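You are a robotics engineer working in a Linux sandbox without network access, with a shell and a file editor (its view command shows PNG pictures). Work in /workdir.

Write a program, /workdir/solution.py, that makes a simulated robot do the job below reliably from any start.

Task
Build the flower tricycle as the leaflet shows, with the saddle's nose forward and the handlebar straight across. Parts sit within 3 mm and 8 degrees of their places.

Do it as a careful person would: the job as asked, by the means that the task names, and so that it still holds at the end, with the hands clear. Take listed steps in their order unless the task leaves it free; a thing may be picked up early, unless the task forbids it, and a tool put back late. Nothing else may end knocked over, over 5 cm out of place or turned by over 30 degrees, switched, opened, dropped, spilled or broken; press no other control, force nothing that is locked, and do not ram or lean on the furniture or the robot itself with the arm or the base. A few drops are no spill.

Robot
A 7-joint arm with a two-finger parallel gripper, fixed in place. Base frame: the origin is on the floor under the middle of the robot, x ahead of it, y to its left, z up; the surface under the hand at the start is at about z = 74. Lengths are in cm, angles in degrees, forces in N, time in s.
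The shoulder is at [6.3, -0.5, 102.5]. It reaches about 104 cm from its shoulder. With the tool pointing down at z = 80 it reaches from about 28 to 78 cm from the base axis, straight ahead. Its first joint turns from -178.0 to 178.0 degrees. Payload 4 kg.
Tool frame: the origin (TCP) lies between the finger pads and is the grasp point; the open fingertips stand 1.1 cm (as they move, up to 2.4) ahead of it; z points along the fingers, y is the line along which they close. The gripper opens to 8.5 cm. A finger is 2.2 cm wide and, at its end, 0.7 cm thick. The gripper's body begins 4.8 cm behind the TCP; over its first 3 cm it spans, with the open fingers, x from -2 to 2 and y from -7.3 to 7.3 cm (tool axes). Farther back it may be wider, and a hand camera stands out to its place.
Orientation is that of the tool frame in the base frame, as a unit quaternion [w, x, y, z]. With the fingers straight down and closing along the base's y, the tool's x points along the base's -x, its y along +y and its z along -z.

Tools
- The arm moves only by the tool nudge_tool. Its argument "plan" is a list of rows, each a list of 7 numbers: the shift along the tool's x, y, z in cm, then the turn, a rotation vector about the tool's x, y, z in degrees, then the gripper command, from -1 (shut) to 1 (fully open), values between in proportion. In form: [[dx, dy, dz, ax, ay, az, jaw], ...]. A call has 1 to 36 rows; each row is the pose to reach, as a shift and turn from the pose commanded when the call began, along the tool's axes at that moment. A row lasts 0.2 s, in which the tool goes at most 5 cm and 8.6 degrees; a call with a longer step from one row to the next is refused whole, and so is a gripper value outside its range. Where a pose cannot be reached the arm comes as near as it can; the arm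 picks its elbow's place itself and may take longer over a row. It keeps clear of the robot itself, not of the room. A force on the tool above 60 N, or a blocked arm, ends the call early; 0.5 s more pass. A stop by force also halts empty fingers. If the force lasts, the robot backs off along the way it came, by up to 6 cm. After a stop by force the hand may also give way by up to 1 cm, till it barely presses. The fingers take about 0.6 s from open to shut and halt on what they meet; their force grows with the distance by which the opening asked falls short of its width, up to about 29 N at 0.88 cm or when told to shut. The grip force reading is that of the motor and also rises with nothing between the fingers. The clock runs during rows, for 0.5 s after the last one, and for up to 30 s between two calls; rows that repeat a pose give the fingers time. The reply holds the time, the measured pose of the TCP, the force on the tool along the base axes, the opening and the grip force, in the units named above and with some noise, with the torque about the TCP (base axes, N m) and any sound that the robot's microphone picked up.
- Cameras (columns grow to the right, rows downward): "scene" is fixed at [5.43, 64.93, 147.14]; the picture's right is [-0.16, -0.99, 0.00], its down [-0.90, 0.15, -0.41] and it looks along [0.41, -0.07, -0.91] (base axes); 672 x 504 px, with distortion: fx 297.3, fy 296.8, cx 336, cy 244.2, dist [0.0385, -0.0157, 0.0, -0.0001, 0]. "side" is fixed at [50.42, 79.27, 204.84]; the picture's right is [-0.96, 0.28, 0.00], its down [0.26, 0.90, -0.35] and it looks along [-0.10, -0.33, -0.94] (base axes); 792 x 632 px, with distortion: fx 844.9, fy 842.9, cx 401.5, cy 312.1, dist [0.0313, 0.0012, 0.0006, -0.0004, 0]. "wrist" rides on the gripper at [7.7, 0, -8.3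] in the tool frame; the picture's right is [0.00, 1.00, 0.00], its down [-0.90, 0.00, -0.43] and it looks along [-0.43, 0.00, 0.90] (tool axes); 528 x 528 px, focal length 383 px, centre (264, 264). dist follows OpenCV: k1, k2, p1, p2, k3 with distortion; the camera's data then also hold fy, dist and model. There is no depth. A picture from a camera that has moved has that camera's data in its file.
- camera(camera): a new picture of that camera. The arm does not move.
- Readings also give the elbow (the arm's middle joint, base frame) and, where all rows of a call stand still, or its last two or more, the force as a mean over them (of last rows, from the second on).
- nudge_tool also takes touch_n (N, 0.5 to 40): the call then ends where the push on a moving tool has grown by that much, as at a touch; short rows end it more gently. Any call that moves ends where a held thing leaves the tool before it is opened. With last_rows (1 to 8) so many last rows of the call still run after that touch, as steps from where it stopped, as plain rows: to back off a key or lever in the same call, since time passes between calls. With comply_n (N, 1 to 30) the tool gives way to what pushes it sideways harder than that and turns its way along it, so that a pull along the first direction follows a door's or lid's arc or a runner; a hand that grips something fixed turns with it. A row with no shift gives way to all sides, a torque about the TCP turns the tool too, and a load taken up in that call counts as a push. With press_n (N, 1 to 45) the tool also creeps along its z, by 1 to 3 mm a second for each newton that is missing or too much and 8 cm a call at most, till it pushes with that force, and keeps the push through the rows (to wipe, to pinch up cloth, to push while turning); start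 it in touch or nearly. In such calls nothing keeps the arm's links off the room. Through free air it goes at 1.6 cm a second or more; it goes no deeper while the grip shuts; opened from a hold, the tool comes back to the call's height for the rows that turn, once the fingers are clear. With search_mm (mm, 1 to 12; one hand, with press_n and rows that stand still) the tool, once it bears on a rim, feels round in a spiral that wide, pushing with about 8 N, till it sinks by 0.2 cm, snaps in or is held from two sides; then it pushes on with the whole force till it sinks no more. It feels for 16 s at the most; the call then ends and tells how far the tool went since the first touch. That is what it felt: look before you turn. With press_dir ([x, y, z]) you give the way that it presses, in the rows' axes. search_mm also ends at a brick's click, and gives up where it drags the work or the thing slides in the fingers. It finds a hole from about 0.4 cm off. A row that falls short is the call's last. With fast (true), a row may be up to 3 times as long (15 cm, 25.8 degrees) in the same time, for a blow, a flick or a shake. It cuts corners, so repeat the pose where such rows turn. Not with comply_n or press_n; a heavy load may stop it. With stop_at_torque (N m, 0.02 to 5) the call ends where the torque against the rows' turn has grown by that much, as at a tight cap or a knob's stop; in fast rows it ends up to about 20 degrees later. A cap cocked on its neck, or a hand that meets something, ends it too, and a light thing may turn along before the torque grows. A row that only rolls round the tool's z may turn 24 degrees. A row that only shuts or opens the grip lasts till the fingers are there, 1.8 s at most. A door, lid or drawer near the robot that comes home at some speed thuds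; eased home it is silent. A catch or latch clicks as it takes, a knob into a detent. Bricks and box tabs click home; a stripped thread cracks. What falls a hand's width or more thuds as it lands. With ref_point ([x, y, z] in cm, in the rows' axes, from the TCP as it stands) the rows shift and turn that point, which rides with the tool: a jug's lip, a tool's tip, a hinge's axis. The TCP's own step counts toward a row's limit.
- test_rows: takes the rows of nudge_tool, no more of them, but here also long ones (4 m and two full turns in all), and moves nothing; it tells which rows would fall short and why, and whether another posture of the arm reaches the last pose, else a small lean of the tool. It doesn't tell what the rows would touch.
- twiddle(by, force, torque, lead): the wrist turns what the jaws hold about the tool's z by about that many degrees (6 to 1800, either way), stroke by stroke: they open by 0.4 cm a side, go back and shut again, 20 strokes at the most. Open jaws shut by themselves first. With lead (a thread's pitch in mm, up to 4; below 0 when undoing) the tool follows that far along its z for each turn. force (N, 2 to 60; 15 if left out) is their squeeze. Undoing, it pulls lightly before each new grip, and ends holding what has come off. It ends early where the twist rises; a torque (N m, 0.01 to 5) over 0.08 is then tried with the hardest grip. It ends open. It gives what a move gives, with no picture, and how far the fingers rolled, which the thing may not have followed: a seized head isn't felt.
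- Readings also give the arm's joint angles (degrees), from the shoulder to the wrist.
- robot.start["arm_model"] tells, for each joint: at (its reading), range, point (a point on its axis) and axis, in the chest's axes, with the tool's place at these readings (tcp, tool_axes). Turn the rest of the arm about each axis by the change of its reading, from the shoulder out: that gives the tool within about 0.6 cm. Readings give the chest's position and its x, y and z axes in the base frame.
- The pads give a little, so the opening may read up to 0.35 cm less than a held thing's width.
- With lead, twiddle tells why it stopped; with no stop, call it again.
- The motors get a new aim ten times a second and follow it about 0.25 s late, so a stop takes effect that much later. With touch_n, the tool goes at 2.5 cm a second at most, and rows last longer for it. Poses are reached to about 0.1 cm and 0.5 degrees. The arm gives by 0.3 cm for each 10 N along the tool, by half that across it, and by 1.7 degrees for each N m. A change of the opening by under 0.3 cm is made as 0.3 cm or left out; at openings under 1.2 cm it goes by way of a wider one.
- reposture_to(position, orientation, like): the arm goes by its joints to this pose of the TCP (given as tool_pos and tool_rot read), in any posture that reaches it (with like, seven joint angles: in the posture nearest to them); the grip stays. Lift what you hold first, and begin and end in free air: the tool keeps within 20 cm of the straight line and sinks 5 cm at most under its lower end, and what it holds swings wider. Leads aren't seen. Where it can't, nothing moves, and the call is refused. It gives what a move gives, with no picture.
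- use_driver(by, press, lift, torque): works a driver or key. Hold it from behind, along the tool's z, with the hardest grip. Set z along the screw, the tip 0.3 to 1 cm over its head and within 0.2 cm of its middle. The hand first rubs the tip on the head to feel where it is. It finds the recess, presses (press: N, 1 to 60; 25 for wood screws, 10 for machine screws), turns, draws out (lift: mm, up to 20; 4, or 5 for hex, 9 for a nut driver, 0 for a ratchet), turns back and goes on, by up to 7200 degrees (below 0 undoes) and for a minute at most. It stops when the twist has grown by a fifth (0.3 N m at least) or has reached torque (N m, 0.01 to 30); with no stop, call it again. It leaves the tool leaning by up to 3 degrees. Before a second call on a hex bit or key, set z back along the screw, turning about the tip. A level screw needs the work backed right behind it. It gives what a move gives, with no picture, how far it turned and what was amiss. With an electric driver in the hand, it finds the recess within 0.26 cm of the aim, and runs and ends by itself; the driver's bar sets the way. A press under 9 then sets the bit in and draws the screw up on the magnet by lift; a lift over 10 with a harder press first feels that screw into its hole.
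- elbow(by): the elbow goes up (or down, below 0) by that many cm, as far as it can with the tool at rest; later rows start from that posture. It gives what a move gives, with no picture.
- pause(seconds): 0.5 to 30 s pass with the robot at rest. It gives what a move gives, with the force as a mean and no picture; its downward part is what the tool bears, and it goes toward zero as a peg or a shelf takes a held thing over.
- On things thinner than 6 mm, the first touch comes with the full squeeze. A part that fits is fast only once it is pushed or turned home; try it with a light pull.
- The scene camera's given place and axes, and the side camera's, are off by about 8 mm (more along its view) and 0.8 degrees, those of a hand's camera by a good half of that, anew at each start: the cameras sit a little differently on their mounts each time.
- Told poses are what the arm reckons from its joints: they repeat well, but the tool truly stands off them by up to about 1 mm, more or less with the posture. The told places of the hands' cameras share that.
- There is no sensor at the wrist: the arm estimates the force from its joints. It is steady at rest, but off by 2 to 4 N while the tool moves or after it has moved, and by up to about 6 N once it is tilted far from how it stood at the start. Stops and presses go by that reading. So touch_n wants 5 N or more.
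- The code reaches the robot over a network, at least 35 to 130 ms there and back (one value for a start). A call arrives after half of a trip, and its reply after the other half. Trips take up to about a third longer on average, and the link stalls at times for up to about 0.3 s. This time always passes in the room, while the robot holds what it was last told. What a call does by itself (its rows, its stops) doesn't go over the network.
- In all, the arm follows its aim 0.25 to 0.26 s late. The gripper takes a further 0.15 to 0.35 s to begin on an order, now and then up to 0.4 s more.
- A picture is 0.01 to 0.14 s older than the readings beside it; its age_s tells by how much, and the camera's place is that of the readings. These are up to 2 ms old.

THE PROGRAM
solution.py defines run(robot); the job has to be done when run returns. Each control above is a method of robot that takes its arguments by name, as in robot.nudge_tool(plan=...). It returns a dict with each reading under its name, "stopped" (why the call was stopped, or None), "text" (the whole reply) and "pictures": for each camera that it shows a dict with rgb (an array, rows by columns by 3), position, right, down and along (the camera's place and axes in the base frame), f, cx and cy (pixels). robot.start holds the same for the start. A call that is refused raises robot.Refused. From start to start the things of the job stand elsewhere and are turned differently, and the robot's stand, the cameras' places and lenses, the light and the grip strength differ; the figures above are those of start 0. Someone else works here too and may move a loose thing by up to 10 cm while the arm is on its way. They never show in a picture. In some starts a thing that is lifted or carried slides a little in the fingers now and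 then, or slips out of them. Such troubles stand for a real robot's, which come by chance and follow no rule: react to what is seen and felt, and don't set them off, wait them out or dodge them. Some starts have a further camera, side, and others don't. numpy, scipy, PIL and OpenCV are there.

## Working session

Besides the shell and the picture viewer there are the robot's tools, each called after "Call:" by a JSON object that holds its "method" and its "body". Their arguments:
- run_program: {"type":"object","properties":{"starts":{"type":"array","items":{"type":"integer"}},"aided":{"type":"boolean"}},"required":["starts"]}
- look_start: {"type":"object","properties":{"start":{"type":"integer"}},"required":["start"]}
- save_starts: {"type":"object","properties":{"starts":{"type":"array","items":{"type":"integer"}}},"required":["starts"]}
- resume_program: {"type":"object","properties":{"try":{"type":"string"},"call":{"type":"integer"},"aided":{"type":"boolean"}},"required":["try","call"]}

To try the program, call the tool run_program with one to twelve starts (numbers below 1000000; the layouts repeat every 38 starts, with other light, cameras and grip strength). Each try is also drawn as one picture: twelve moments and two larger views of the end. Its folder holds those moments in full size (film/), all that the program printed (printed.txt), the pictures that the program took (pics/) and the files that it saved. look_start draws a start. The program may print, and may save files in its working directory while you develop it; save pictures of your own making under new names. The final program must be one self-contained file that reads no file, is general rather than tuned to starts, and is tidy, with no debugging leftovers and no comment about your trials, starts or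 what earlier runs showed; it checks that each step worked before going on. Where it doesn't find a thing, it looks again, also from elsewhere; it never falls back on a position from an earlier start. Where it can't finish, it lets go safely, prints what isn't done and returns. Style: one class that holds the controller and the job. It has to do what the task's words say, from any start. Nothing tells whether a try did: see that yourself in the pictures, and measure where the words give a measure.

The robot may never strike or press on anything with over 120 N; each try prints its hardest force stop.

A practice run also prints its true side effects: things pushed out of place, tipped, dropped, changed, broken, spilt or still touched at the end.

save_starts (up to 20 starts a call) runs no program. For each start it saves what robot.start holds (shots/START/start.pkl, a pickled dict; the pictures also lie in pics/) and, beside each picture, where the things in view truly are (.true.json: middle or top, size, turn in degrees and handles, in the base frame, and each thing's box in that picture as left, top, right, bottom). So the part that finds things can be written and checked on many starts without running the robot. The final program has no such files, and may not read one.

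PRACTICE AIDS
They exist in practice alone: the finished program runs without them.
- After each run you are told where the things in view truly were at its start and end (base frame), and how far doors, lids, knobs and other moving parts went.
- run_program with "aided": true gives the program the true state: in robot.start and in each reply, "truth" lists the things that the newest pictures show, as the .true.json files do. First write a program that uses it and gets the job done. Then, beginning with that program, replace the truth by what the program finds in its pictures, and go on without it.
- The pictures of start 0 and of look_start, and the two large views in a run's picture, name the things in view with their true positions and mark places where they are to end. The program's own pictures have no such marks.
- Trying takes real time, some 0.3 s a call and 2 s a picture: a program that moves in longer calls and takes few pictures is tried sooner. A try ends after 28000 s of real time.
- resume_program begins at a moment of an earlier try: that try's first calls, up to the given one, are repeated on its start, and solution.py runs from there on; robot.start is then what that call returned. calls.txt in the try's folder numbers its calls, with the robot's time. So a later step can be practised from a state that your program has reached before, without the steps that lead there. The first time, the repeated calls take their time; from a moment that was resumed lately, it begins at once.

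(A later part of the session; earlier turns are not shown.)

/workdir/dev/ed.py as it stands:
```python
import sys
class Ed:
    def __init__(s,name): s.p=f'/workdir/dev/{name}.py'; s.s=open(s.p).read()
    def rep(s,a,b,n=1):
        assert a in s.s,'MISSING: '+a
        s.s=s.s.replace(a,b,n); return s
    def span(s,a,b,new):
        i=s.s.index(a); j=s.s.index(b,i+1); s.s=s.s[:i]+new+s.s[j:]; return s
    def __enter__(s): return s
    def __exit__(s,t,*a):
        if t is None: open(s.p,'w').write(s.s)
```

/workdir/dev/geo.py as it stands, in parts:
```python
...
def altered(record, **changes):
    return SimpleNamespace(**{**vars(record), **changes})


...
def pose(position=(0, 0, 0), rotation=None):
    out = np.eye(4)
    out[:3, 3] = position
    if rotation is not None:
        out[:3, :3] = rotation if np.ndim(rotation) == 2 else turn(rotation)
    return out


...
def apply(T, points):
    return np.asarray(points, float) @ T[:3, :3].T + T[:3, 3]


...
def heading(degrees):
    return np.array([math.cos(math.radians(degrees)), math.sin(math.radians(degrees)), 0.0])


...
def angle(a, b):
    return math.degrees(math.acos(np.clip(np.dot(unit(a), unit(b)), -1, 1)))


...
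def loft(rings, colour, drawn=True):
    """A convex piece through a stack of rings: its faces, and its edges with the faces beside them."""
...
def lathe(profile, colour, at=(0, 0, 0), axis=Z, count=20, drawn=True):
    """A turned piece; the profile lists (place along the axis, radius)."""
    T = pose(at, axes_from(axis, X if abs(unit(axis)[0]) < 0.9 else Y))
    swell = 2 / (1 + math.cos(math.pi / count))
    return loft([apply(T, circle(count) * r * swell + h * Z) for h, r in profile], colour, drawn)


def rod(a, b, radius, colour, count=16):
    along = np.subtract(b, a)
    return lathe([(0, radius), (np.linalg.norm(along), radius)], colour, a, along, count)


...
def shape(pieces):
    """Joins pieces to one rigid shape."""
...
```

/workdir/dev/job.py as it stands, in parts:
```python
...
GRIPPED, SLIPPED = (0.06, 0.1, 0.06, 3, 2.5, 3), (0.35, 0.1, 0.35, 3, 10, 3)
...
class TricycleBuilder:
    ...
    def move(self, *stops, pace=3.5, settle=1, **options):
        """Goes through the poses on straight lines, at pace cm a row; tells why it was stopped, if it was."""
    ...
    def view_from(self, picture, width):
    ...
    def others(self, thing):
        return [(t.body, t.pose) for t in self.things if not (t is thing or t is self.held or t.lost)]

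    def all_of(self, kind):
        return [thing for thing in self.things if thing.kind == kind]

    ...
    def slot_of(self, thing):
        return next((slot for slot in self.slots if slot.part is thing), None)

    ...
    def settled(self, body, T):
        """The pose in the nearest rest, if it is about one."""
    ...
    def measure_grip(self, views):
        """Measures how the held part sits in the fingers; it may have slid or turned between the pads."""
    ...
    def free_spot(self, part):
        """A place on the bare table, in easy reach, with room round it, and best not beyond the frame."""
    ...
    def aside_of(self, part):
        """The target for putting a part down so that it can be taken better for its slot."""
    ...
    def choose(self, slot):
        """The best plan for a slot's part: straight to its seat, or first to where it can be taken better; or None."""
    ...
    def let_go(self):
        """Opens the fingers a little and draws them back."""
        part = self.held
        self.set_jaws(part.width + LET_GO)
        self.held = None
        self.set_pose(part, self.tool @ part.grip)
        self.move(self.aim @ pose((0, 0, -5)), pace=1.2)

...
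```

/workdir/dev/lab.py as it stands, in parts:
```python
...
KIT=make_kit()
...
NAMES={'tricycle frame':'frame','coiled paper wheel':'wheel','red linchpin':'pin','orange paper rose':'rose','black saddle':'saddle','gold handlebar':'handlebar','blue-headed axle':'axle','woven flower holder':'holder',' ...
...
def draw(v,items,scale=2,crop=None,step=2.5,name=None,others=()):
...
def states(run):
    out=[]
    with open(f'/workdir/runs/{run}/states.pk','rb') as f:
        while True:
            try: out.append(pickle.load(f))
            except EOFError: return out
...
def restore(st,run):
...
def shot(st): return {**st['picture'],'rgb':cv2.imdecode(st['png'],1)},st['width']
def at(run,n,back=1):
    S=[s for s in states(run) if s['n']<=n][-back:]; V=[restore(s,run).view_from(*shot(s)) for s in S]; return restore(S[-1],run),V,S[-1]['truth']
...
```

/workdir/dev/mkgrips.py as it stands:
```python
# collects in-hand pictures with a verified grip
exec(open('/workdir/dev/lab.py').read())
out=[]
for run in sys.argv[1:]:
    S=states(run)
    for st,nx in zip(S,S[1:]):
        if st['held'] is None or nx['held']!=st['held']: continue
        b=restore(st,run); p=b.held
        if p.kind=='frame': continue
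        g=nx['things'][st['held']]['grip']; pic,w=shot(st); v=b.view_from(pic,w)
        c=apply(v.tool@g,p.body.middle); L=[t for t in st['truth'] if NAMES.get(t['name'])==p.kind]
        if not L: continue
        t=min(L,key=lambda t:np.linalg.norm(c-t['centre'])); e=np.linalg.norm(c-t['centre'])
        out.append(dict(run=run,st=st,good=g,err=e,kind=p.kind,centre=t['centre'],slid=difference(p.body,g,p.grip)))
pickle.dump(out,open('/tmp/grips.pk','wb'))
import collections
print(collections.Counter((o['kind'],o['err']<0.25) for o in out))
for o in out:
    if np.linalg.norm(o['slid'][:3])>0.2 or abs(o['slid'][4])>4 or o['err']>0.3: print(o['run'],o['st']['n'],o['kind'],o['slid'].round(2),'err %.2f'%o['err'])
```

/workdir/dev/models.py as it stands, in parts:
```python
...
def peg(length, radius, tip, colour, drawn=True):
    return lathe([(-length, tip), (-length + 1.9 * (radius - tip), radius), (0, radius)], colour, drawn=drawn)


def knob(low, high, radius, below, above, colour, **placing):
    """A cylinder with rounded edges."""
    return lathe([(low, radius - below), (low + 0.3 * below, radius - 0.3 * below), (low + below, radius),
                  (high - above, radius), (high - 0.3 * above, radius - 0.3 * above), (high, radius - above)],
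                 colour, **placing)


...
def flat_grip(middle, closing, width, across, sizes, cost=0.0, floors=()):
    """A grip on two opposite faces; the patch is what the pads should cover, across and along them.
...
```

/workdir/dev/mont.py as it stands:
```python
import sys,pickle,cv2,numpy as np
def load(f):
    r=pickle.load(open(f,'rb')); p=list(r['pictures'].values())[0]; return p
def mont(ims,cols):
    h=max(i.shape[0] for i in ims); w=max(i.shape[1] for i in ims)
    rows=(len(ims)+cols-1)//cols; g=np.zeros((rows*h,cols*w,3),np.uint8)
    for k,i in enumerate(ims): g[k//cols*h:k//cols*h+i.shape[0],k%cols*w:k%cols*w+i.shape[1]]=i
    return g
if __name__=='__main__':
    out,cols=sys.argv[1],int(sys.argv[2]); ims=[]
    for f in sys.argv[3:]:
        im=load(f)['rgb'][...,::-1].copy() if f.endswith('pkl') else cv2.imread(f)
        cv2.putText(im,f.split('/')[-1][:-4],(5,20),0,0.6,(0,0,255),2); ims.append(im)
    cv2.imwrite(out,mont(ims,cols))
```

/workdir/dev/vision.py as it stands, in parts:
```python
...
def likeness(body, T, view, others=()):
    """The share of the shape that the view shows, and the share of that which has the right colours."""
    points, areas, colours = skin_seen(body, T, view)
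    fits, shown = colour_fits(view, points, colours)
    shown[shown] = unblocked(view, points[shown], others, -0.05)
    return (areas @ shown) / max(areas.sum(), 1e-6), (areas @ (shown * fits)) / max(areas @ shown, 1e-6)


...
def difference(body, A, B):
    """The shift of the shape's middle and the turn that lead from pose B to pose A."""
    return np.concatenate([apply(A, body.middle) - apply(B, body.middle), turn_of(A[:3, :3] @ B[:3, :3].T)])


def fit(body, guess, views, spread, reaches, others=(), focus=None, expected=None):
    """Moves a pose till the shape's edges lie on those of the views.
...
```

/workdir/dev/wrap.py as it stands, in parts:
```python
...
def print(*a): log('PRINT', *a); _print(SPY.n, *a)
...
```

View /tmp/v.png

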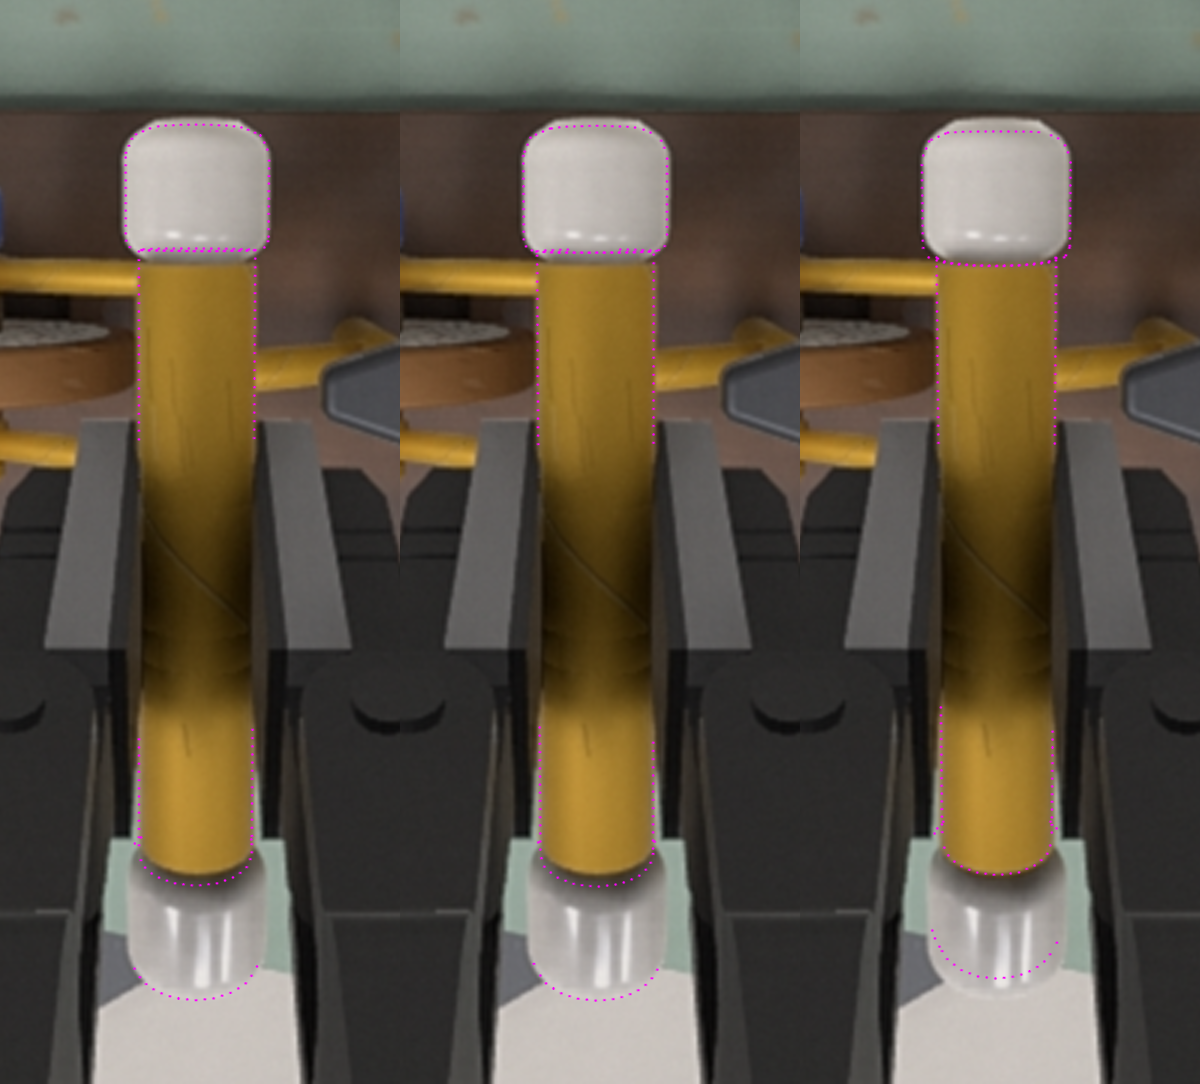

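```bash
cd /workdir; export OMP_NUM_THREADS=1 OPENBLAS_NUM_THREADS=1; cat > dev/t28.py <<'E'
exec(open('/workdir/dev/lab.py').read())
D=[]
for run in sorted(glob.glob('/workdir/runs/02[2-5]*')):
    run=run.split('/')[-1]; S=states(run)
    H=[i for i,st in enumerate(S) if st['held'] is not None and st['things'][st['held']]['kind']=='handlebar']
    if not H: continue
    i=H[0]; b=restore(S[i],run); v=b.view_from(*shot(S[i])); D.append((run,v.in_hand,b.held.grip,(0.04,0.06,0.04,1,0.5,1)))
    b=restore(S[i-1],run); v=b.view_from(*shot(S[i-1])); D.append((run,v,b.all_of('handlebar')[0].pose,(0.1,0.1,0.02,0.3,0.3,1)))
    b=restore(S[i-2],run); v=b.view_from(*shot(S[i-2])); D.append((run,v,b.all_of('handlebar')[0].pose,(0.1,0.1,0.02,0.3,0.3,1)))
def make(p):
    low,high,r,below,above,rb=p
    caps=[knob(low,high,r,below,above,'white',at=3.39*Z,axis=side*Y) for side in (-1,1)]
    return shape([peg(2.0, 0.346, 0.22, 'wood'), rod((0, 0, 0), 3.39 * Z, 0.595, 'gold'), rod((0, -low, 3.39), (0, low, 3.39), rb, 'gold'), *caps])
def score(p):
    body=make(p); a=np.array([fit(body,T,[v],sp,(3,2,2)).agreement for _,v,T,sp in D]); return a.mean(),a.reshape(-1,3).mean(0)
p=np.array([3.16,4.38,0.72,0.1,0.25,0.585]); best=score(p); print(len(D),best)
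for step in (0.08,0.04,0.02):
  for _ in range(2):
    for k in range(6):
        for sg in (-1,1):
            q=p.copy(); q[k]+=sg*step*(0.4 if k in(2,5) else 1)
            if q[3]<0.02: continue
            s=score(q)
            if s[0]>best[0]: p,best=q,s; break
    print(step,p,best,flush=True)
body=make(p)
cv2.imwrite('/tmp/v.png',np.hstack([draw(v,[(body,fit(body,T,[v],sp,(3,2,2)).pose)],scale=3)[400:,630:960] for _,v,T,sp in D[::3][-4:]]))
E
rm -f /tmp/v.png; time python3 dev/t28.py
```

```text
54 (np.float64(0.7261649050753064), array([0.624, 0.755, 0.799]))
0.08 [3.08  4.38  0.72  0.18  0.25  0.585] (np.float64(0.7848297846850991), array([0.702, 0.801, 0.852]))
0.08 [3.08  4.38  0.72  0.18  0.25  0.585] (np.float64(0.7848297846850991), array([0.702, 0.801, 0.852]))
0.04 [3.08  4.38  0.72  0.18  0.25  0.585] (np.float64(0.7848297846850991), array([0.702, 0.801, 0.852]))
0.04 [3.08  4.38  0.72  0.18  0.25  0.585] (np.float64(0.7848297846850991), array([0.702, 0.801, 0.852]))
0.02 [3.06  4.38  0.72  0.2   0.25  0.585] (np.float64(0.7894508584214733), array([0.704, 0.798, 0.867]))
0.02 [3.06  4.38  0.728 0.22  0.27  0.585] (np.float64(0.793801920140089), array([0.713, 0.801, 0.867]))
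real	0m29.652s
user	0m27.856s
sys	0m1.291s
```

View /tmp/v.png

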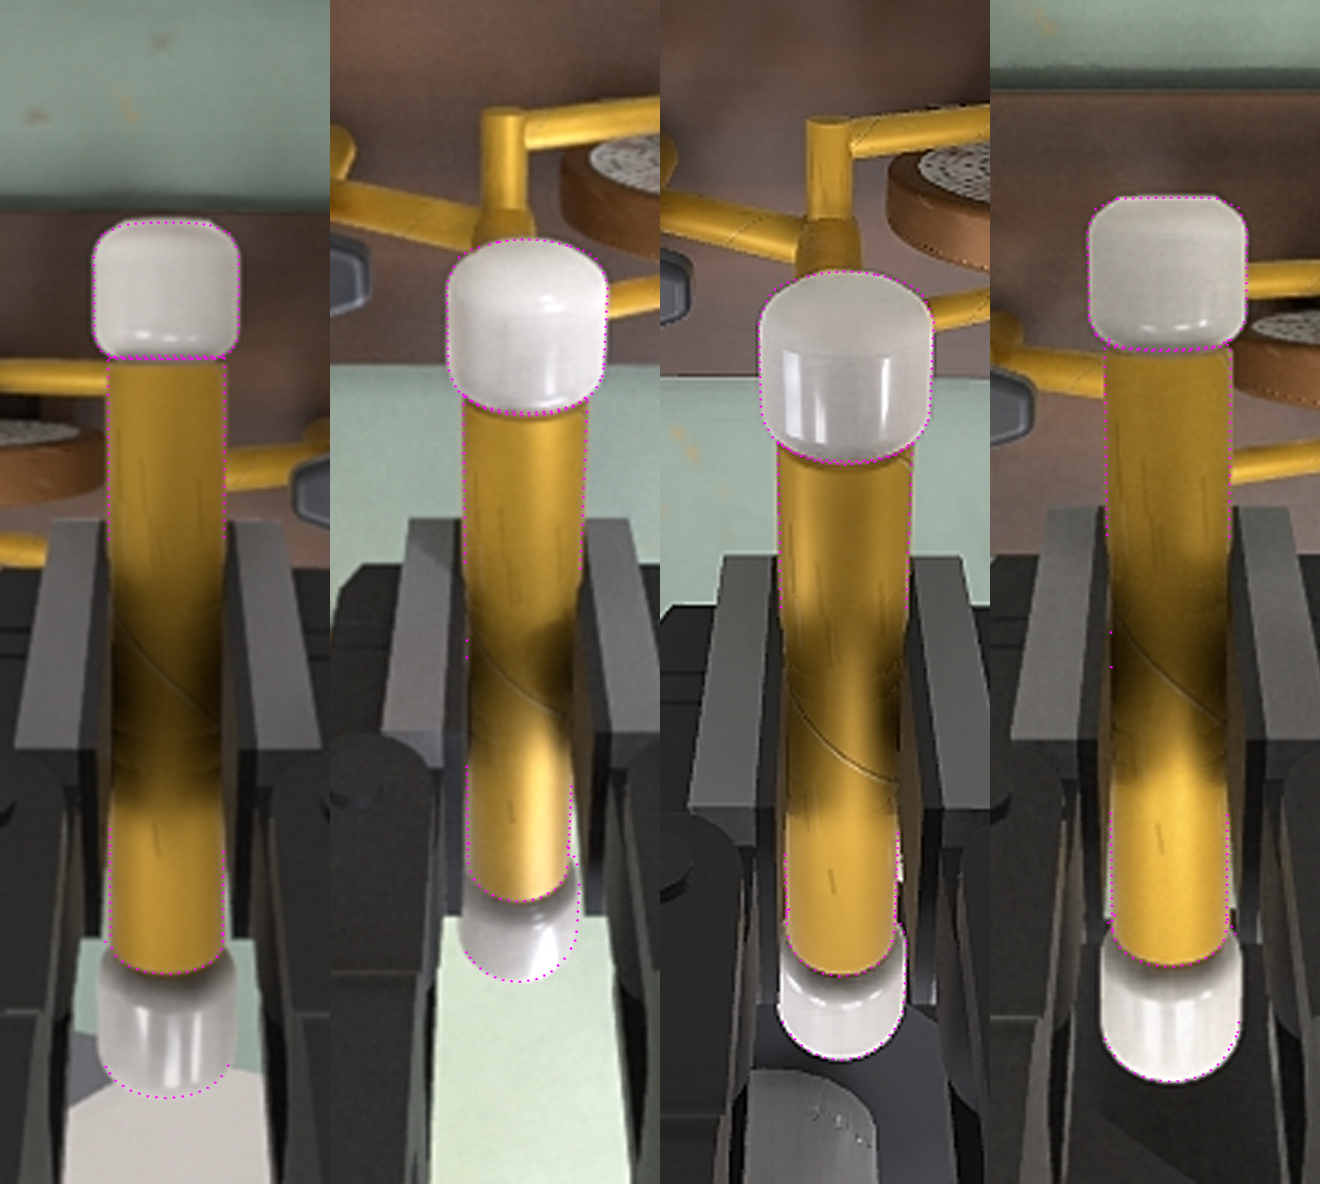

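```bash
cd /workdir/dev; export OMP_NUM_THREADS=1 OPENBLAS_NUM_THREADS=1; python3 - <<'E'
from ed import Ed
with Ed('models') as e:
    e.rep("knob(3.16, 4.38, 0.72, 0.1, 0.25, 'white'","knob(3.06, 4.38, 0.728, 0.22, 0.27, 'white'")
    e.rep("rod((0, -3.16, 3.39), (0, 3.16, 3.39), 0.585, 'gold')","rod((0, -3.06, 3.39), (0, 3.06, 3.39), 0.585, 'gold')")
E
cat > t29.py <<'E'
exec(open('/workdir/dev/lab.py').read())
kind=sys.argv[1]; D=[]
for run in sorted(glob.glob('/workdir/runs/02[3-5]*')):
    run=run.split('/')[-1]; S=states(run)
    held=[st['held'] is not None and st['things'][st['held']]['kind']==kind for st in S]
    for i in [i for i in range(2,len(S)) if held[i] and not held[i-1]][:2]:
        k=S[i]['held']; b=restore(S[i],run); v=b.view_from(*shot(S[i]))
        c=apply(v.tool@b.held.grip,b.held.body.middle); L=[np.linalg.norm(c-t['centre']) for t in S[i]['truth'] if NAMES.get(t['name'])==kind]
        if not L or min(L)>0.25: continue
        D.append((run,v.in_hand,b.held.grip,(0.05,0.08,0.05,2,1,2)))
        b=restore(S[i-1],run); v=b.view_from(*shot(S[i-1])); v.blockers=v.blockers+b.others(b.things[k]); D.append((run,v,b.things[k].pose,(0.1,0.1,0.04,1,1,2)))
D=D[-44:]
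def saddle(p):
    nx,ny,nr,rx,ry,rr,z0,z1,i0,i1,cr,pr,pl,tip=p; A=71.5
    def outline(inset):
        arcs = [((nx, ny), nr, 0, A), ((rx, ry), rr, A, 180), ((rx, -ry), rr, 180, 360-A), ((nx, -ny), nr, 360-A, 360)]
        return [np.array(centre) + (radius - inset) * heading(a)[:2] for centre, radius, first, last in arcs for a in np.linspace(first, last, 5)]
    seat = [[(*q, z) for q in outline(inset)] for z, inset in [(z0, i0), (z0+i0, 0), (z1-i1, 0), (z1, i1)]]
    return shape([peg(pl, pr, tip, 'wood'), lathe([(0, cr), (z0, cr)], 'gold'), loft(seat, 'black')])
def pin(p):
    pl,pr,tip,nr,z0,z1,r,b,a=p
    return shape([peg(pl, pr, tip, 'brass'), lathe([(0, nr), (z0, nr)], 'red'), knob(z0, z1, r, b, a, 'red')])
make={'saddle':saddle,'pin':pin}[kind]
p=np.array({'saddle':[1.9,0.28,0.27,-1.115,0.68,0.845,0.65,1.76,0.13,0.135,0.605,0.346,2.0,0.22],'pin':[1.7,0.175,0.06,0.405,0.71,2.29,0.79,0.41,0.31]}[kind])
def score(p):
    try: body=make(p)
    except Exception: return 0,0
    a=np.array([fit(body,T,[v],sp,(3,2,2)).agreement for _,v,T,sp in D]); return a.mean(),a.reshape(-1,2).mean(0)
best=score(p); print(kind,len(D),best)
for step in (0.06,0.03,0.03,0.015):
    for k in range(len(p)):
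        for sg in (-1,1):
            q=p.copy(); q[k]+=sg*step
            s=score(q)
            if s[0]>best[0]+0.002: p,best=q,s; break
    print(step,p,best,flush=True)
E
cd ..; (python3 dev/t29.py saddle > /tmp/o1 2>&1 & python3 dev/t29.py pin > /tmp/o2 2>&1; wait); cat /tmp/o1 /tmp/o2
```

```text
saddle 44 (np.float64(0.6821382209073055), array([0.646, 0.718]))
0.06 [ 1.9    0.28   0.27  -1.115  0.68   0.845  0.65   1.76   0.13   0.135  0.605  0.346  2.06   0.22 ] (np.float64(0.6884783269146543), array([0.658, 0.719]))
0.03 [ 1.9    0.28   0.27  -1.145  0.71   0.845  0.65   1.76   0.16   0.135  0.605  0.346  2.06   0.22 ] (np.float64(0.7164143109644526), array([0.688, 0.745]))
0.03 [ 1.9    0.28   0.27  -1.145  0.71   0.845  0.65   1.76   0.16   0.135  0.605  0.346  2.06   0.22 ] (np.float64(0.7164143109644526), array([0.688, 0.745]))
0.015 [ 1.9    0.28   0.27  -1.145  0.71   0.845  0.65   1.76   0.16   0.135  0.605  0.346  2.06   0.22 ] (np.float64(0.7164143109644526), array([0.688, 0.745]))
pin 44 (np.float64(0.6594363917274243), array([0.644, 0.675]))
0.06 [1.76  0.175 0.06  0.405 0.71  2.29  0.79  0.41  0.31 ] (np.float64(0.6618467998593758), array([0.649, 0.675]))
0.03 [1.76  0.205 0.06  0.375 0.71  2.29  0.79  0.41  0.31 ] (np.float64(0.682116943615134), array([0.682, 0.682]))
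0.03 [1.76  0.205 0.06  0.375 0.71  2.29  0.79  0.41  0.31 ] (np.float64(0.682116943615134), array([0.682, 0.682]))
0.015 [1.76  0.19  0.06  0.375 0.71  2.29  0.79  0.41  0.31 ] (np.float64(0.6872112855235445), array([0.683, 0.691]))
```

```bash
cd /workdir/dev; export OMP_NUM_THREADS=1 OPENBLAS_NUM_THREADS=1; python3 - <<'E'
from ed import Ed
with Ed('models') as e:
    e.rep("((-1.115, 0.68), 0.845, 71.5, 180)","((-1.14, 0.71), 0.845, 71.5, 180)")
    e.rep("((-1.115, -0.68), 0.845, 180, 288.5)","((-1.14, -0.71), 0.845, 180, 288.5)")
    e.rep("[(0.65, 0.13), (0.78, 0), (1.62, 0), (1.76, 0.13)]","[(0.65, 0.16), (0.81, 0), (1.62, 0), (1.76, 0.13)]")
    e.rep("return [peg(2.0, 0.346, 0.22, 'wood'), lathe([(0, 0.605)","return [peg(2.05, 0.346, 0.22, 'wood'), lathe([(0, 0.605)")
    e.rep("peg(1.7, 0.175, 0.06, 'brass'), lathe([(0, 0.405), (0.71, 0.405)], 'red')","peg(1.74, 0.185, 0.06, 'brass'), lathe([(0, 0.38), (0.71, 0.38)], 'red')")
    e.rep("flat_grip((0.105, 0, 1.2), X, 4.13, Y, (0.28, 0.42))","flat_grip((0.09, 0, 1.2), X, 4.15, Y, (0.28, 0.42))")
    e.rep("flat_grip((-1.115, 0, 1.2), Y, 3.05, X, (0, 0.42), 1)","flat_grip((-1.14, 0, 1.2), Y, 3.1, X, (0, 0.42), 1)")
    e.rep("heading(-k * 17.7), 4.28,","heading(-k * 17.7), 4.31,")
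E
cat > t30.py <<'E'
# every rest of every part at a free spot: the chain of plans
exec(open('/workdir/dev/lab.py').read())
run=sys.argv[1]; S=states(run); rnd=np.random.default_rng(int(os.environ.get('SEED',0)))
for kind in sys.argv[2].split(','):
  st=[s for s in S if s['held'] is not None and s['things'][s['held']]['kind']==kind][0]
  for ri,rest in enumerate(KIT[kind].rests):
    if rest.pose[2,3]+(KIT[kind].corners@rest.up).min()>0.1 or rest.pose[2,3]+(KIT[kind].corners@rest.up).min()<-0.1: continue
    o=[]
    for rep in range(int(os.environ.get('N',2))):
        b=restore(st,run); p=b.held; b.held=None; b.spurned=[]; b.tried=p; slot=next(s for s in b.steps if s.kind==kind and not s.part); b.parking.part=None
        for t in b.all_of(kind): t.lost=t is not p and not b.slot_of(t)
        b.tool=pose(heading(rnd.uniform(0,90))*55); p.pose=b.tool; spot=b.free_spot(p); p.pose=pose(spot,Z*rnd.uniform(0,360))@rest.pose; txt=''; t0=time.time()
        for _ in range(4):
            plan=b.choose(slot)
            if not plan: txt+='NONE'; break
            P=plan.lying@plan.grasp; a=angle(P[:3,2],-Z)*(1 if P[2,0]>=-0.01 else -1); G=plan.goal@plan.grasp; c=angle(G[:3,2],-Z)*(1 if G[2,0]>=-0.01 else -1)
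            txt+=f"w{plan.width:.1f}:{plan.cost:.0f}({a:.0f},{c:.0f})"; p.pose=plan.goal; b.parking.part=None
            if plan.target.slot: plan.target.slot.part=p
            if plan.target.slot is slot: break
            txt+='P ' if plan.target.slot else 'A '
        o.append(txt+' %.0fs'%(time.time()-t0))
    print(kind,rest.up.round(2),' | '.join(o),flush=True)
E
cd ..; (python3 dev/t30.py 025_start65 saddle,handlebar,holder > /tmp/o1 2>&1 & python3 dev/t30.py 025_start65 pin,axle,rose,wheel > /tmp/o2 2>&1; wait); cat /tmp/o1 /tmp/o2
```

```text
saddle [-0. -0. -1.] NONE 34s | NONE 22s
saddle [1. 0. 0.] w3.1:8(52,-38) 1s | w3.1:8(-15,75)P w3.1:1(0,0) 2s
saddle [-1. -0. -0.] w3.1:5(52,-37) 2s | w3.1:7(-30,60)P w3.1:2(0,0) 4s
saddle [ 0.85 -0.53  0.  ] w1.1:10(-23,9)A w3.1:7(52,-38) 43s | w1.1:10(22,-9)A w3.1:7(-23,68)P w3.1:1(0,0) 45s
saddle [0.85 0.53 0.  ] w1.1:11(-23,9)A w3.1:8(-15,75)P w3.1:1(0,0) 41s | w1.1:12(-8,24)A w3.1:7(-23,68)P w3.1:1(0,0) 49s
saddle [-0.32 -0.95  0.  ] w4.3:9(-15,75)P w3.1:2(0,0) 3s | w4.3:11(-8,82)P w3.1:2(0,0) 4s
saddle [-0.3  -0.9   0.31] w4.3:6(53,-20) 1s | w4.3:6(45,-27) 1s
saddle [-0.32  0.95  0.  ] w4.3:11(-8,82)P w3.1:1(0,0) 5s | w4.3:8(-23,68)P w3.1:2(0,0) 2s
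saddle [-0.3   0.9   0.31] w4.3:7(-8,65)P w3.1:2(0,0) 2s | w4.3:6(-8,65)P w3.1:2(0,0) 2s
handlebar [1. 0. 0.] w1.2:12(-15,75) 1s | w1.2:12(-15,75) 1s
holder [0. 0. 1.] w4.1:1(0,0) 0s | w4.1:1(0,0) 0s
holder [1. 0. 0.] w7.8:12(-30,60)A w4.1:1(0,0) 2s | w7.8:16(-23,68)A w4.1:2(0,0) 2s
holder [-0. -0. -1.] NONE 1s | NONE 1s
pin [1. 0. 0.] w1.6:8(-8,83)P w1.6:2(8,8) 7s | w1.6:9(-8,83)P w1.6:2(8,8) 7s
pin [0. 0. 1.] w1.6:2(8,8) 6s | w1.6:2(8,8) 6s
pin [-0. -0. -1.] NONE 6s | NONE 7s
axle [1.   0.   0.09] w2.0:3(0,-5) 2s | w2.0:4(15,-5) 2s
axle [-0. -0. -1.] NONE 15s | NONE 15s
rose [0. 0. 1.] w3.5:2(-23,-22) 3s | w3.5:2(-23,-22) 3s
rose [-0. -0. -1.] w3.5:11(60,-35)A w3.5:5(38,-48) 41s | w3.5:11(60,-35)A w3.5:5(38,-48) 36s
rose [0.9  0.   0.44] w3.5:8(13,-63) 3s | w3.5:3(30,-34) 3s
rose [1.   0.   0.09] w3.5:5(38,-47) 3s | w3.5:5(38,-48) 3s
wheel [1. 0. 0.] w1.5:4(-8,38) 5s | w1.5:4(-8,38) 10s
wheel [0. 0. 1.] w2.0:15(-37,54)A w1.5:4(-8,38) 65s | w2.0:15(-37,54)A w1.5:4(-8,38) 68s
wheel [0.26 0.   0.97] w2.0:14(-30,47)A w1.5:4(-8,38) 76s | w2.0:14(45,-34)A w1.5:4(-8,38) 76s
```

```bash
cd /workdir/dev; export OMP_NUM_THREADS=1 OPENBLAS_NUM_THREADS=1; python3 - <<'E'
from ed import Ed
with Ed('models') as e:
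    e.rep("[dict(up=Z, yaws=half, handy=True), dict(up=X), dict(up=-Z, yaws=half)]","[dict(up=Z, yaws=half, handy=True), dict(up=X, handy=True), dict(up=-Z, yaws=half)]")
with Ed('job') as e:
    e.rep('''                best = self.plan(part, self.aside_of(part), best.cost if best else 50.0) or best
''','''                aside = self.aside_of(part)
                best = (self.plan(part, aside, best.cost if best else 50.0) or best
                        or self.plan(part, altered(aside, goals=pose(TIPPING * Z) @ aside.goals), 50.0))
''')
    e.rep('''CARRYING = 3.5''','''TIPPING = 1.0  # from how high a part is let go where the fingers can't follow it down into a new rest
CARRYING = 3.5''')
    e.rep('''        self.move(tool, pace=0.2, touch_n=7)
        self.let_go()
''','''        self.move(tool, pace=0.2, touch_n=7)
        self.let_go()
        part.doubtful = self.settled(part.body, plan.goal) is None
''')
E
cd ..; sed -i 's/if plan.target.slot: plan.target.slot.part=p/if not plan.target.slot and b.settled(p.body,p.pose) is None: p.pose=shifted(p.pose,-Z); txt+="T"\n            if plan.target.slot: plan.target.slot.part=p/; s/^    o=\[\]/    if os.environ.get("UD") and rest.up[2]>-0.9: continue\n    o=[]/' dev/t30.py; (UD=1 N=3 python3 dev/t30.py 025_start65 saddle,holder,pin,axle > /tmp/o1 2>&1 & (python3 dev/mkgrips.py $(ls runs | grep -E "^02[345]") | tail -30; python3 dev/t17.py handlebar,saddle,pin 25 ) > /tmp/o2 2>&1; wait); cat /tmp/o1 /tmp/o2
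```

```text
saddle [-0. -0. -1.] w4.3:19(-30,60)TA w4.3:8(-15,75)P w3.1:2(0,0) 47s | w4.3:14(52,-38)TA w4.3:9(-23,68)P w3.1:2(0,0) 26s | w3.1:14(-38,52)TA w3.1:8(-15,75)P w3.1:1(0,0) 40s
holder [-0. -0. -1.] w7.8:36(-23,68)A w7.8:30(-8,-8)A w7.8:30(-8,-8)A w7.8:30(-8,-8)A  22s | w7.8:33(-30,60)A w7.8:30(-8,-8)A w7.8:30(-8,-8)A w7.8:30(-8,-8)A  25s | w7.8:34(-30,60)TA w7.8:30(-8,-8)TA w7.8:30(-8,-8)TA w7.8:30(-8,-8)TA  21s
pin [-0. -0. -1.] w1.6:13(52,-40)TA w1.6:8(-8,83)P w1.6:2(8,8) 15s | w1.6:13(60,-30)TA w1.6:8(-8,83)P w1.6:2(8,8) 16s | w1.6:13(53,-40)TA w1.6:8(-8,83)P w1.6:2(8,8) 15s
axle [-0. -0. -1.] w2.0:10(52,-45)TA w2.0:3(0,-5) 21s | w2.0:10(60,-38)TA w2.0:3(0,-5) 19s | w2.0:10(52,-45)TA w2.0:3(0,-5) 21s
023_start58 438 axle [-0.18  0.02  0.38  0.02 -1.04  0.33] err 0.23
023_start58 502 axle [-0.02 -0.01  0.24  0.03  1.64 -0.11] err 0.30
023_start58 506 axle [ 0.   -0.   -0.   -0.04  0.04 -0.06] err 0.30
023_start59 164 pin [ 0.4  -0.    0.03  0.04 -0.7  -0.  ] err 0.24
023_start59 168 pin [ 0.01  0.    0.01 -0.   -0.41  0.15] err 0.31
023_start59 372 saddle [-0.22  0.01  0.28  2.3   2.02  0.  ] err 0.32
023_start59 375 saddle [ 0.01  0.02  0.01 -1.06  0.5   0.16] err 0.37
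023_start60 155 pin [ 0.22 -0.01  0.12  0.12  0.01  0.21] err 0.24
023_start61 57 wheel [ 0.06  0.02  0.29 -0.34  0.02 -0.03] err 0.14
024_start54 58 wheel [ 0.03 -0.03  0.25  0.41 -0.6  -0.05] err 0.17
024_start54 273 rose [ 0.01  0.    0.02 -0.29 -1.25  0.09] err 0.31
024_start58 81 pin [ 0.04  0.03  0.13 -0.02  4.62 -0.48] err 0.07
024_start62 141 pin [-0.28 -0.02 -0.95  0.32 -3.75 -0.2 ] err 0.23
024_start63 27 wheel [-0.02 -0.01  0.63  0.13 -0.2  -0.17] err 0.09
024_start63 207 axle [ 0.07  0.   -0.22 -0.04 -2.26 -0.12] err 0.06
024_start65 28 wheel [ 0.3  -0.01 -0.5  -0.25 -2.19  0.06] err 0.05
025_start63 28 wheel [-0.03 -0.01  0.34  0.27 -0.69 -0.19] err 0.06
025_start63 54 wheel [-0.06 -0.01  0.62  0.18 -0.92 -0.13] err 0.04
025_start63 198 pin [-0.13 -0.    0.33 -0.24 -1.69 -0.03] err 0.05
025_start63 200 pin [-0.12  0.01  0.41 -0.32  4.6   0.05] err 0.31
025_start65 112 pin [-0.    0.07 -0.01 -2.85  0.6  -0.32] err 0.32
025_start65 354 saddle [-0.37  0.04  0.48 -0.88 -0.88 -2.95] err 0.38
025_start65 356 saddle [-0.    0.    0.   -0.12  0.07  0.02] err 0.40
025_start65 358 saddle [-0.   -0.    0.    0.08 -0.   -0.02] err 0.42
025_start67 433 handlebar [ 0.12  0.    0.11  0.14  5.32 -0.22] err 0.12
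025_start68 369 saddle [ 0.21 -0.08 -0.24 -0.32  2.63 -2.36] err 0.30
025_start72 168 pin [-0.16  0.02 -0.22 -0.31 -0.94  0.36] err 0.10
025_start72 292 rose [-0.22 -0.01 -0.29 -1.12 -1.42  0.27] err 0.14
025_start72 353 saddle [ 0.09 -0.02  0.24 -2.71 -1.67  0.13] err 0.13
025_start72 376 saddle [0.01 0.02 0.01 0.   0.1  0.47] err 0.31
handlebar still: tip [0.02 0.07 0.07] | slid: tip [0.06 0.16 0.21 0.68] deg [0.4 2.1 7.3] bad 10/75 t 0.10
saddle still: tip [0.02 0.03 0.06] | slid: tip [0.13 0.18 0.25 0.53] deg [ 1.1  2.4 11.4] bad 13/75 t 0.09
pin still: tip [0.03 0.04 0.09] | slid: tip [0.05 0.1  0.17 0.33] deg [0.8 3.3 6.6] bad 4/75 t 0.09
```

```bash
cd /workdir; export OMP_NUM_THREADS=1 OPENBLAS_NUM_THREADS=1; cat > /tmp/a.py <<'E'
exec(open('/workdir/dev/lab.py').read())
ims=[]
for run,n in (('025_start65',354),('025_start68',369),('023_start59',372),('025_start72',353)):
    b,V,tr=at(run,n); p=b.held; g=p.grip; c=[t['centre'] for t in tr if 'saddle' in t['name']][0]
    e0=apply(V[-1].tool@g,p.body.middle)-c; b.measure_grip(V); print(run,n,e0,apply(V[-1].tool@p.grip,p.body.middle)-c,difference(p.body,p.grip,g))
    v=V[-1].in_hand
    for T in (g,p.grip): f=fit(p.body,T,[v],GRIPPED,(3,2,2)); print('  ',f.support,f.agreement,likeness(p.body,T,v))
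    ims.append(np.vstack([draw(v,[(p.body,T)],scale=2,crop=190) for T in (g,p.grip)]))
cv2.imwrite('/tmp/v.png',np.hstack(ims))
run='025_start65'; S=states(run); st=[s for s in S if s['held'] is not None and s['things'][s['held']]['kind']=='holder'][0]
b=restore(st,run); p=b.held; b.held=None; b.tried=p; slot=b.steps[6]
b.tool=pose(heading(20)*55); p.pose=b.tool; spot=b.free_spot(p)
for yaw in (0,90,200):
  for same in p.body.alike:
    p.pose=pose(spot,Z*yaw)@p.body.rests[1].pose@same; a=b.aside_of(p); pl=b.plan(p,a,50); print(yaw,p.pose[2,:3].round(2),pl.cost,pl.goal[2,:3].round(2))
E
python3 /tmp/a.py
```

```text
025_start65 354 [ 0.137 -0.109  0.155] [-0.117  0.132 -0.311] [-0.343  0.03   0.47   0.2   -0.096 -2.049]
   41.425727581830664 0.4454379309874265 (np.float64(0.9551770082780062), np.float64(0.8966544645326385))
   58.24963470469824 0.647218163385536 (np.float64(0.979156229916851), np.float64(0.9394773156523186))
025_start68 369 [0.064 0.022 0.018] [ 0.087 -0.024 -0.   ] [ 0.018 -0.049  0.016 -0.136  0.457 -1.668]
   63.67408890790031 0.6846676226655948 (np.float64(0.9789553461187052), np.float64(0.948878474778433))
   70.65409962332916 0.75972150132612 (np.float64(0.9820721983315608), np.float64(0.9731253887627005))
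023_start59 372 [-0.097  0.087  0.14 ] [-0.107  0.06   0.164] [-0.019  0.021 -0.024 -0.657  0.339 -0.333]
   53.03045631961779 0.5411271053022224 (np.float64(0.9754634297451602), np.float64(0.9267761666610539))
   52.22557026237252 0.5329139822691074 (np.float64(0.9759359437599672), np.float64(0.9372575862069025))
025_start72 353 [ 0.207 -0.31   0.023] [ 0.019 -0.065 -0.028] [ 0.042 -0.003  0.309 -1.918 -2.032  0.828]
   6.282343892423947 0.056092356182356674 (np.float64(0.9723074292674305), np.float64(0.8544247921910652))
   91.15074991237645 0.806643804534305 (np.float64(0.9881953037763751), np.float64(0.9643137975805501))
0 [1. 0. 0.] 15.623523182231214 [0. 0. 1.]
0 [-1. -0.  0.] 15.623523182231214 [0. 0. 1.]
90 [1. 0. 0.] 10.079545145327582 [0. 0. 1.]
90 [-1. -0.  0.] 10.079545145327582 [0. 0. 1.]
200 [1. 0. 0.] 17.804596078191807 [0. 0. 1.]
200 [-1. -0.  0.] 17.804596078191803 [0. 0. 1.]
```

View /tmp/v.png

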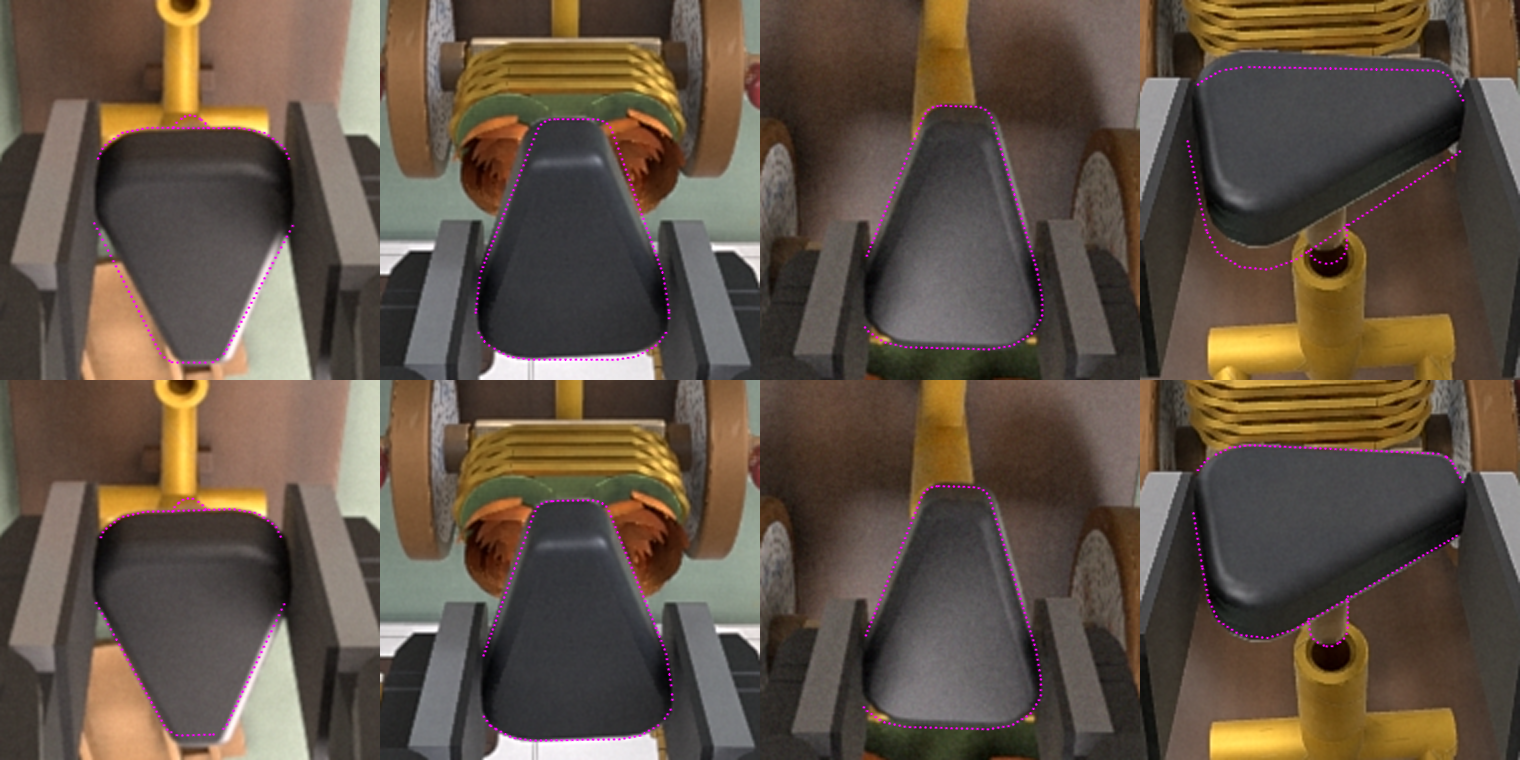

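```bash
cd /workdir/dev; export OMP_NUM_THREADS=1 OPENBLAS_NUM_THREADS=1; python3 - <<'E'
s=open('t29.py').read()
s=s.replace("def pin(p):","""def saddle2(p):
    nx,ny,nr,rx,ry,rr,z0,z1,i0,i1,h0,h1,m=p; cr,pr,pl,tip=0.605,0.346,2.05,0.22
    d=np.array([nx-rx,ny-ry]); A=math.degrees(math.atan2(d[1],d[0])+math.acos((rr-nr)/np.hypot(*d)))
    def outline(inset):
        arcs = [((nx, ny), nr, 0, A), ((rx, ry), rr, A, 180), ((rx, -ry), rr, 180, 360-A), ((nx, -ny), nr, 360-A, 360)]
        return [np.array(centre) + (radius - inset) * heading(a)[:2] for centre, radius, first, last in arcs for a in np.linspace(first, last, 5)]
    assert nr>max(i0,i1)+0.01 and ny>0.01
    seat = [[(*q, z) for q in outline(inset)] for z, inset in [(z0, i0), (z0+m*h0, m*i0), (z0+h0, 0), (z1-h1, 0), (z1-m*h1, m*i1), (z1, i1)]]
    return shape([peg(pl, pr, tip, 'wood'), lathe([(0, cr), (z0, cr)], 'gold'), loft(seat, 'black')])
def pin(p):""").replace("make={'saddle':saddle,","make={'saddle':saddle2,").replace("[1.9,0.28,0.27,-1.115,0.68,0.845,0.65,1.76,0.13,0.135,0.605,0.346,2.0,0.22]","eval(os.environ['P0'])").replace("(0.06,0.03,0.03,0.015)","(0.06,0.04,0.03,0.03,0.015)").replace("D=D[-44:]","D=D[-64:]").replace("(0.05,0.08,0.05,2,1,2)","(0.04,0.08,0.04,2.5,1,2.5)")
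open('t29.py','w').write(s)
E
cd ..; (P0="[1.82,0.18,0.36,-1.14,0.71,0.845,0.65,1.76,0.27,0.27,0.27,0.27,0.3]" python3 dev/t29.py saddle > /tmp/o1 2>&1 & P0="[1.9,0.28,0.27,-1.14,0.71,0.845,0.65,1.76,0.2,0.2,0.2,0.2,0.35]" python3 dev/t29.py saddle > /tmp/o2 2>&1; wait); cat /tmp/o1 /tmp/o2; grep -n "def loft" -A22 dev/geo.py
```

```text
saddle 46 (np.float64(0.5971468388169235), array([0.574, 0.62 ]))
0.06 [ 1.88   0.24   0.36  -1.14   0.71   0.845  0.59   1.76   0.27   0.27   0.27   0.27   0.3  ] (np.float64(0.7243462607980007), array([0.699, 0.75 ]))
0.04 [ 1.84   0.24   0.36  -1.14   0.71   0.845  0.59   1.76   0.27   0.27   0.23   0.27   0.3  ] (np.float64(0.7358347572547157), array([0.709, 0.763]))
0.03 [ 1.84   0.24   0.36  -1.14   0.71   0.845  0.59   1.76   0.27   0.27   0.23   0.27   0.3  ] (np.float64(0.7358347572547157), array([0.709, 0.763]))
0.03 [ 1.84   0.24   0.36  -1.14   0.71   0.845  0.59   1.76   0.27   0.27   0.23   0.27   0.3  ] (np.float64(0.7358347572547157), array([0.709, 0.763]))
0.015 [ 1.84   0.24   0.36  -1.14   0.725  0.845  0.59   1.76   0.27   0.27   0.23   0.27   0.315] (np.float64(0.7479380453480057), array([0.723, 0.773]))
saddle 46 (np.float64(0.7105999946471855), array([0.669, 0.752]))
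0.06 [ 1.9    0.28   0.27  -1.14   0.71   0.845  0.59   1.76   0.2    0.2    0.2    0.2    0.35 ] (np.float64(0.7303183152117304), array([0.701, 0.76 ]))
0.04 [ 1.9    0.28   0.27  -1.14   0.71   0.845  0.59   1.76   0.24   0.2    0.2    0.2    0.35 ] (np.float64(0.7328907836888378), array([0.703, 0.762]))
0.03 [ 1.93   0.28   0.27  -1.14   0.71   0.845  0.59   1.76   0.24   0.2    0.2    0.2    0.35 ] (np.float64(0.7373075468722119), array([0.706, 0.769]))
0.03 [ 1.93   0.28   0.27  -1.14   0.71   0.845  0.59   1.76   0.24   0.2    0.2    0.2    0.35 ] (np.float64(0.7373075468722119), array([0.706, 0.769]))
0.015 [ 1.93   0.28   0.27  -1.14   0.71   0.845  0.59   1.76   0.24   0.2    0.2    0.2    0.35 ] (np.float64(0.7373075468722119), array([0.706, 0.769]))
87:def loft(rings, colour, drawn=True):
88-    """A convex piece through a stack of rings: its faces, and its edges with the faces beside them."""
89-    rings = np.asarray(rings, float)
90-    after = np.roll(rings, -1, 1)
91-    count = rings.shape[1]
92-    side = unit(np.cross(after[1:] - rings[:-1], rings[1:] - after[:-1]))
93-    caps = [unit(np.cross(rings[k], after[k]).sum(0)) for k in (0, -1)]
94-    normals = np.concatenate([np.tile(caps[0], (1, count, 1)), side, np.tile(caps[1], (1, count, 1))])
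95-    anchors = np.concatenate([rings[:1], rings])
96-    normals *= np.sign(((anchors - rings.mean((0, 1))) * normals).sum(-1))[..., None]
97-    edges = np.concatenate([
98-        np.stack([rings, after, normals[:-1], normals[1:]], 2).reshape(-1, 4, 3),
99-        np.stack([rings[:-1], rings[1:], np.roll(normals[1:-1], 1, 1), normals[1:-1]], 2).reshape(-1, 4, 3)])
100-    planes = np.concatenate([normals, (normals * anchors).sum(-1, keepdims=True)], -1)
101-    planes = np.vstack([planes[0, :1], planes[1:-1].reshape(-1, 4), planes[-1, :1]])
102-    hubs = [np.tile(rings[k].mean(0), (1, count, 1)) for k in (0, -1)]
103-    closed = np.concatenate([hubs[0], rings, hubs[1]])
104-    onward = np.roll(closed, -1, 1)
105-    quads = np.stack([closed[:-1], onward[:-1], closed[1:], onward[1:], normals], 2).reshape(-1, 5, 3)
106-    return SimpleNamespace(edges=edges if drawn else edges[:0], planes=planes, quads=quads, colour=colour,
107-                           crease=((edges[:, 2] * edges[:, 3]).sum(1) < 0.6)[:len(edges) * drawn])
108-
109-
```

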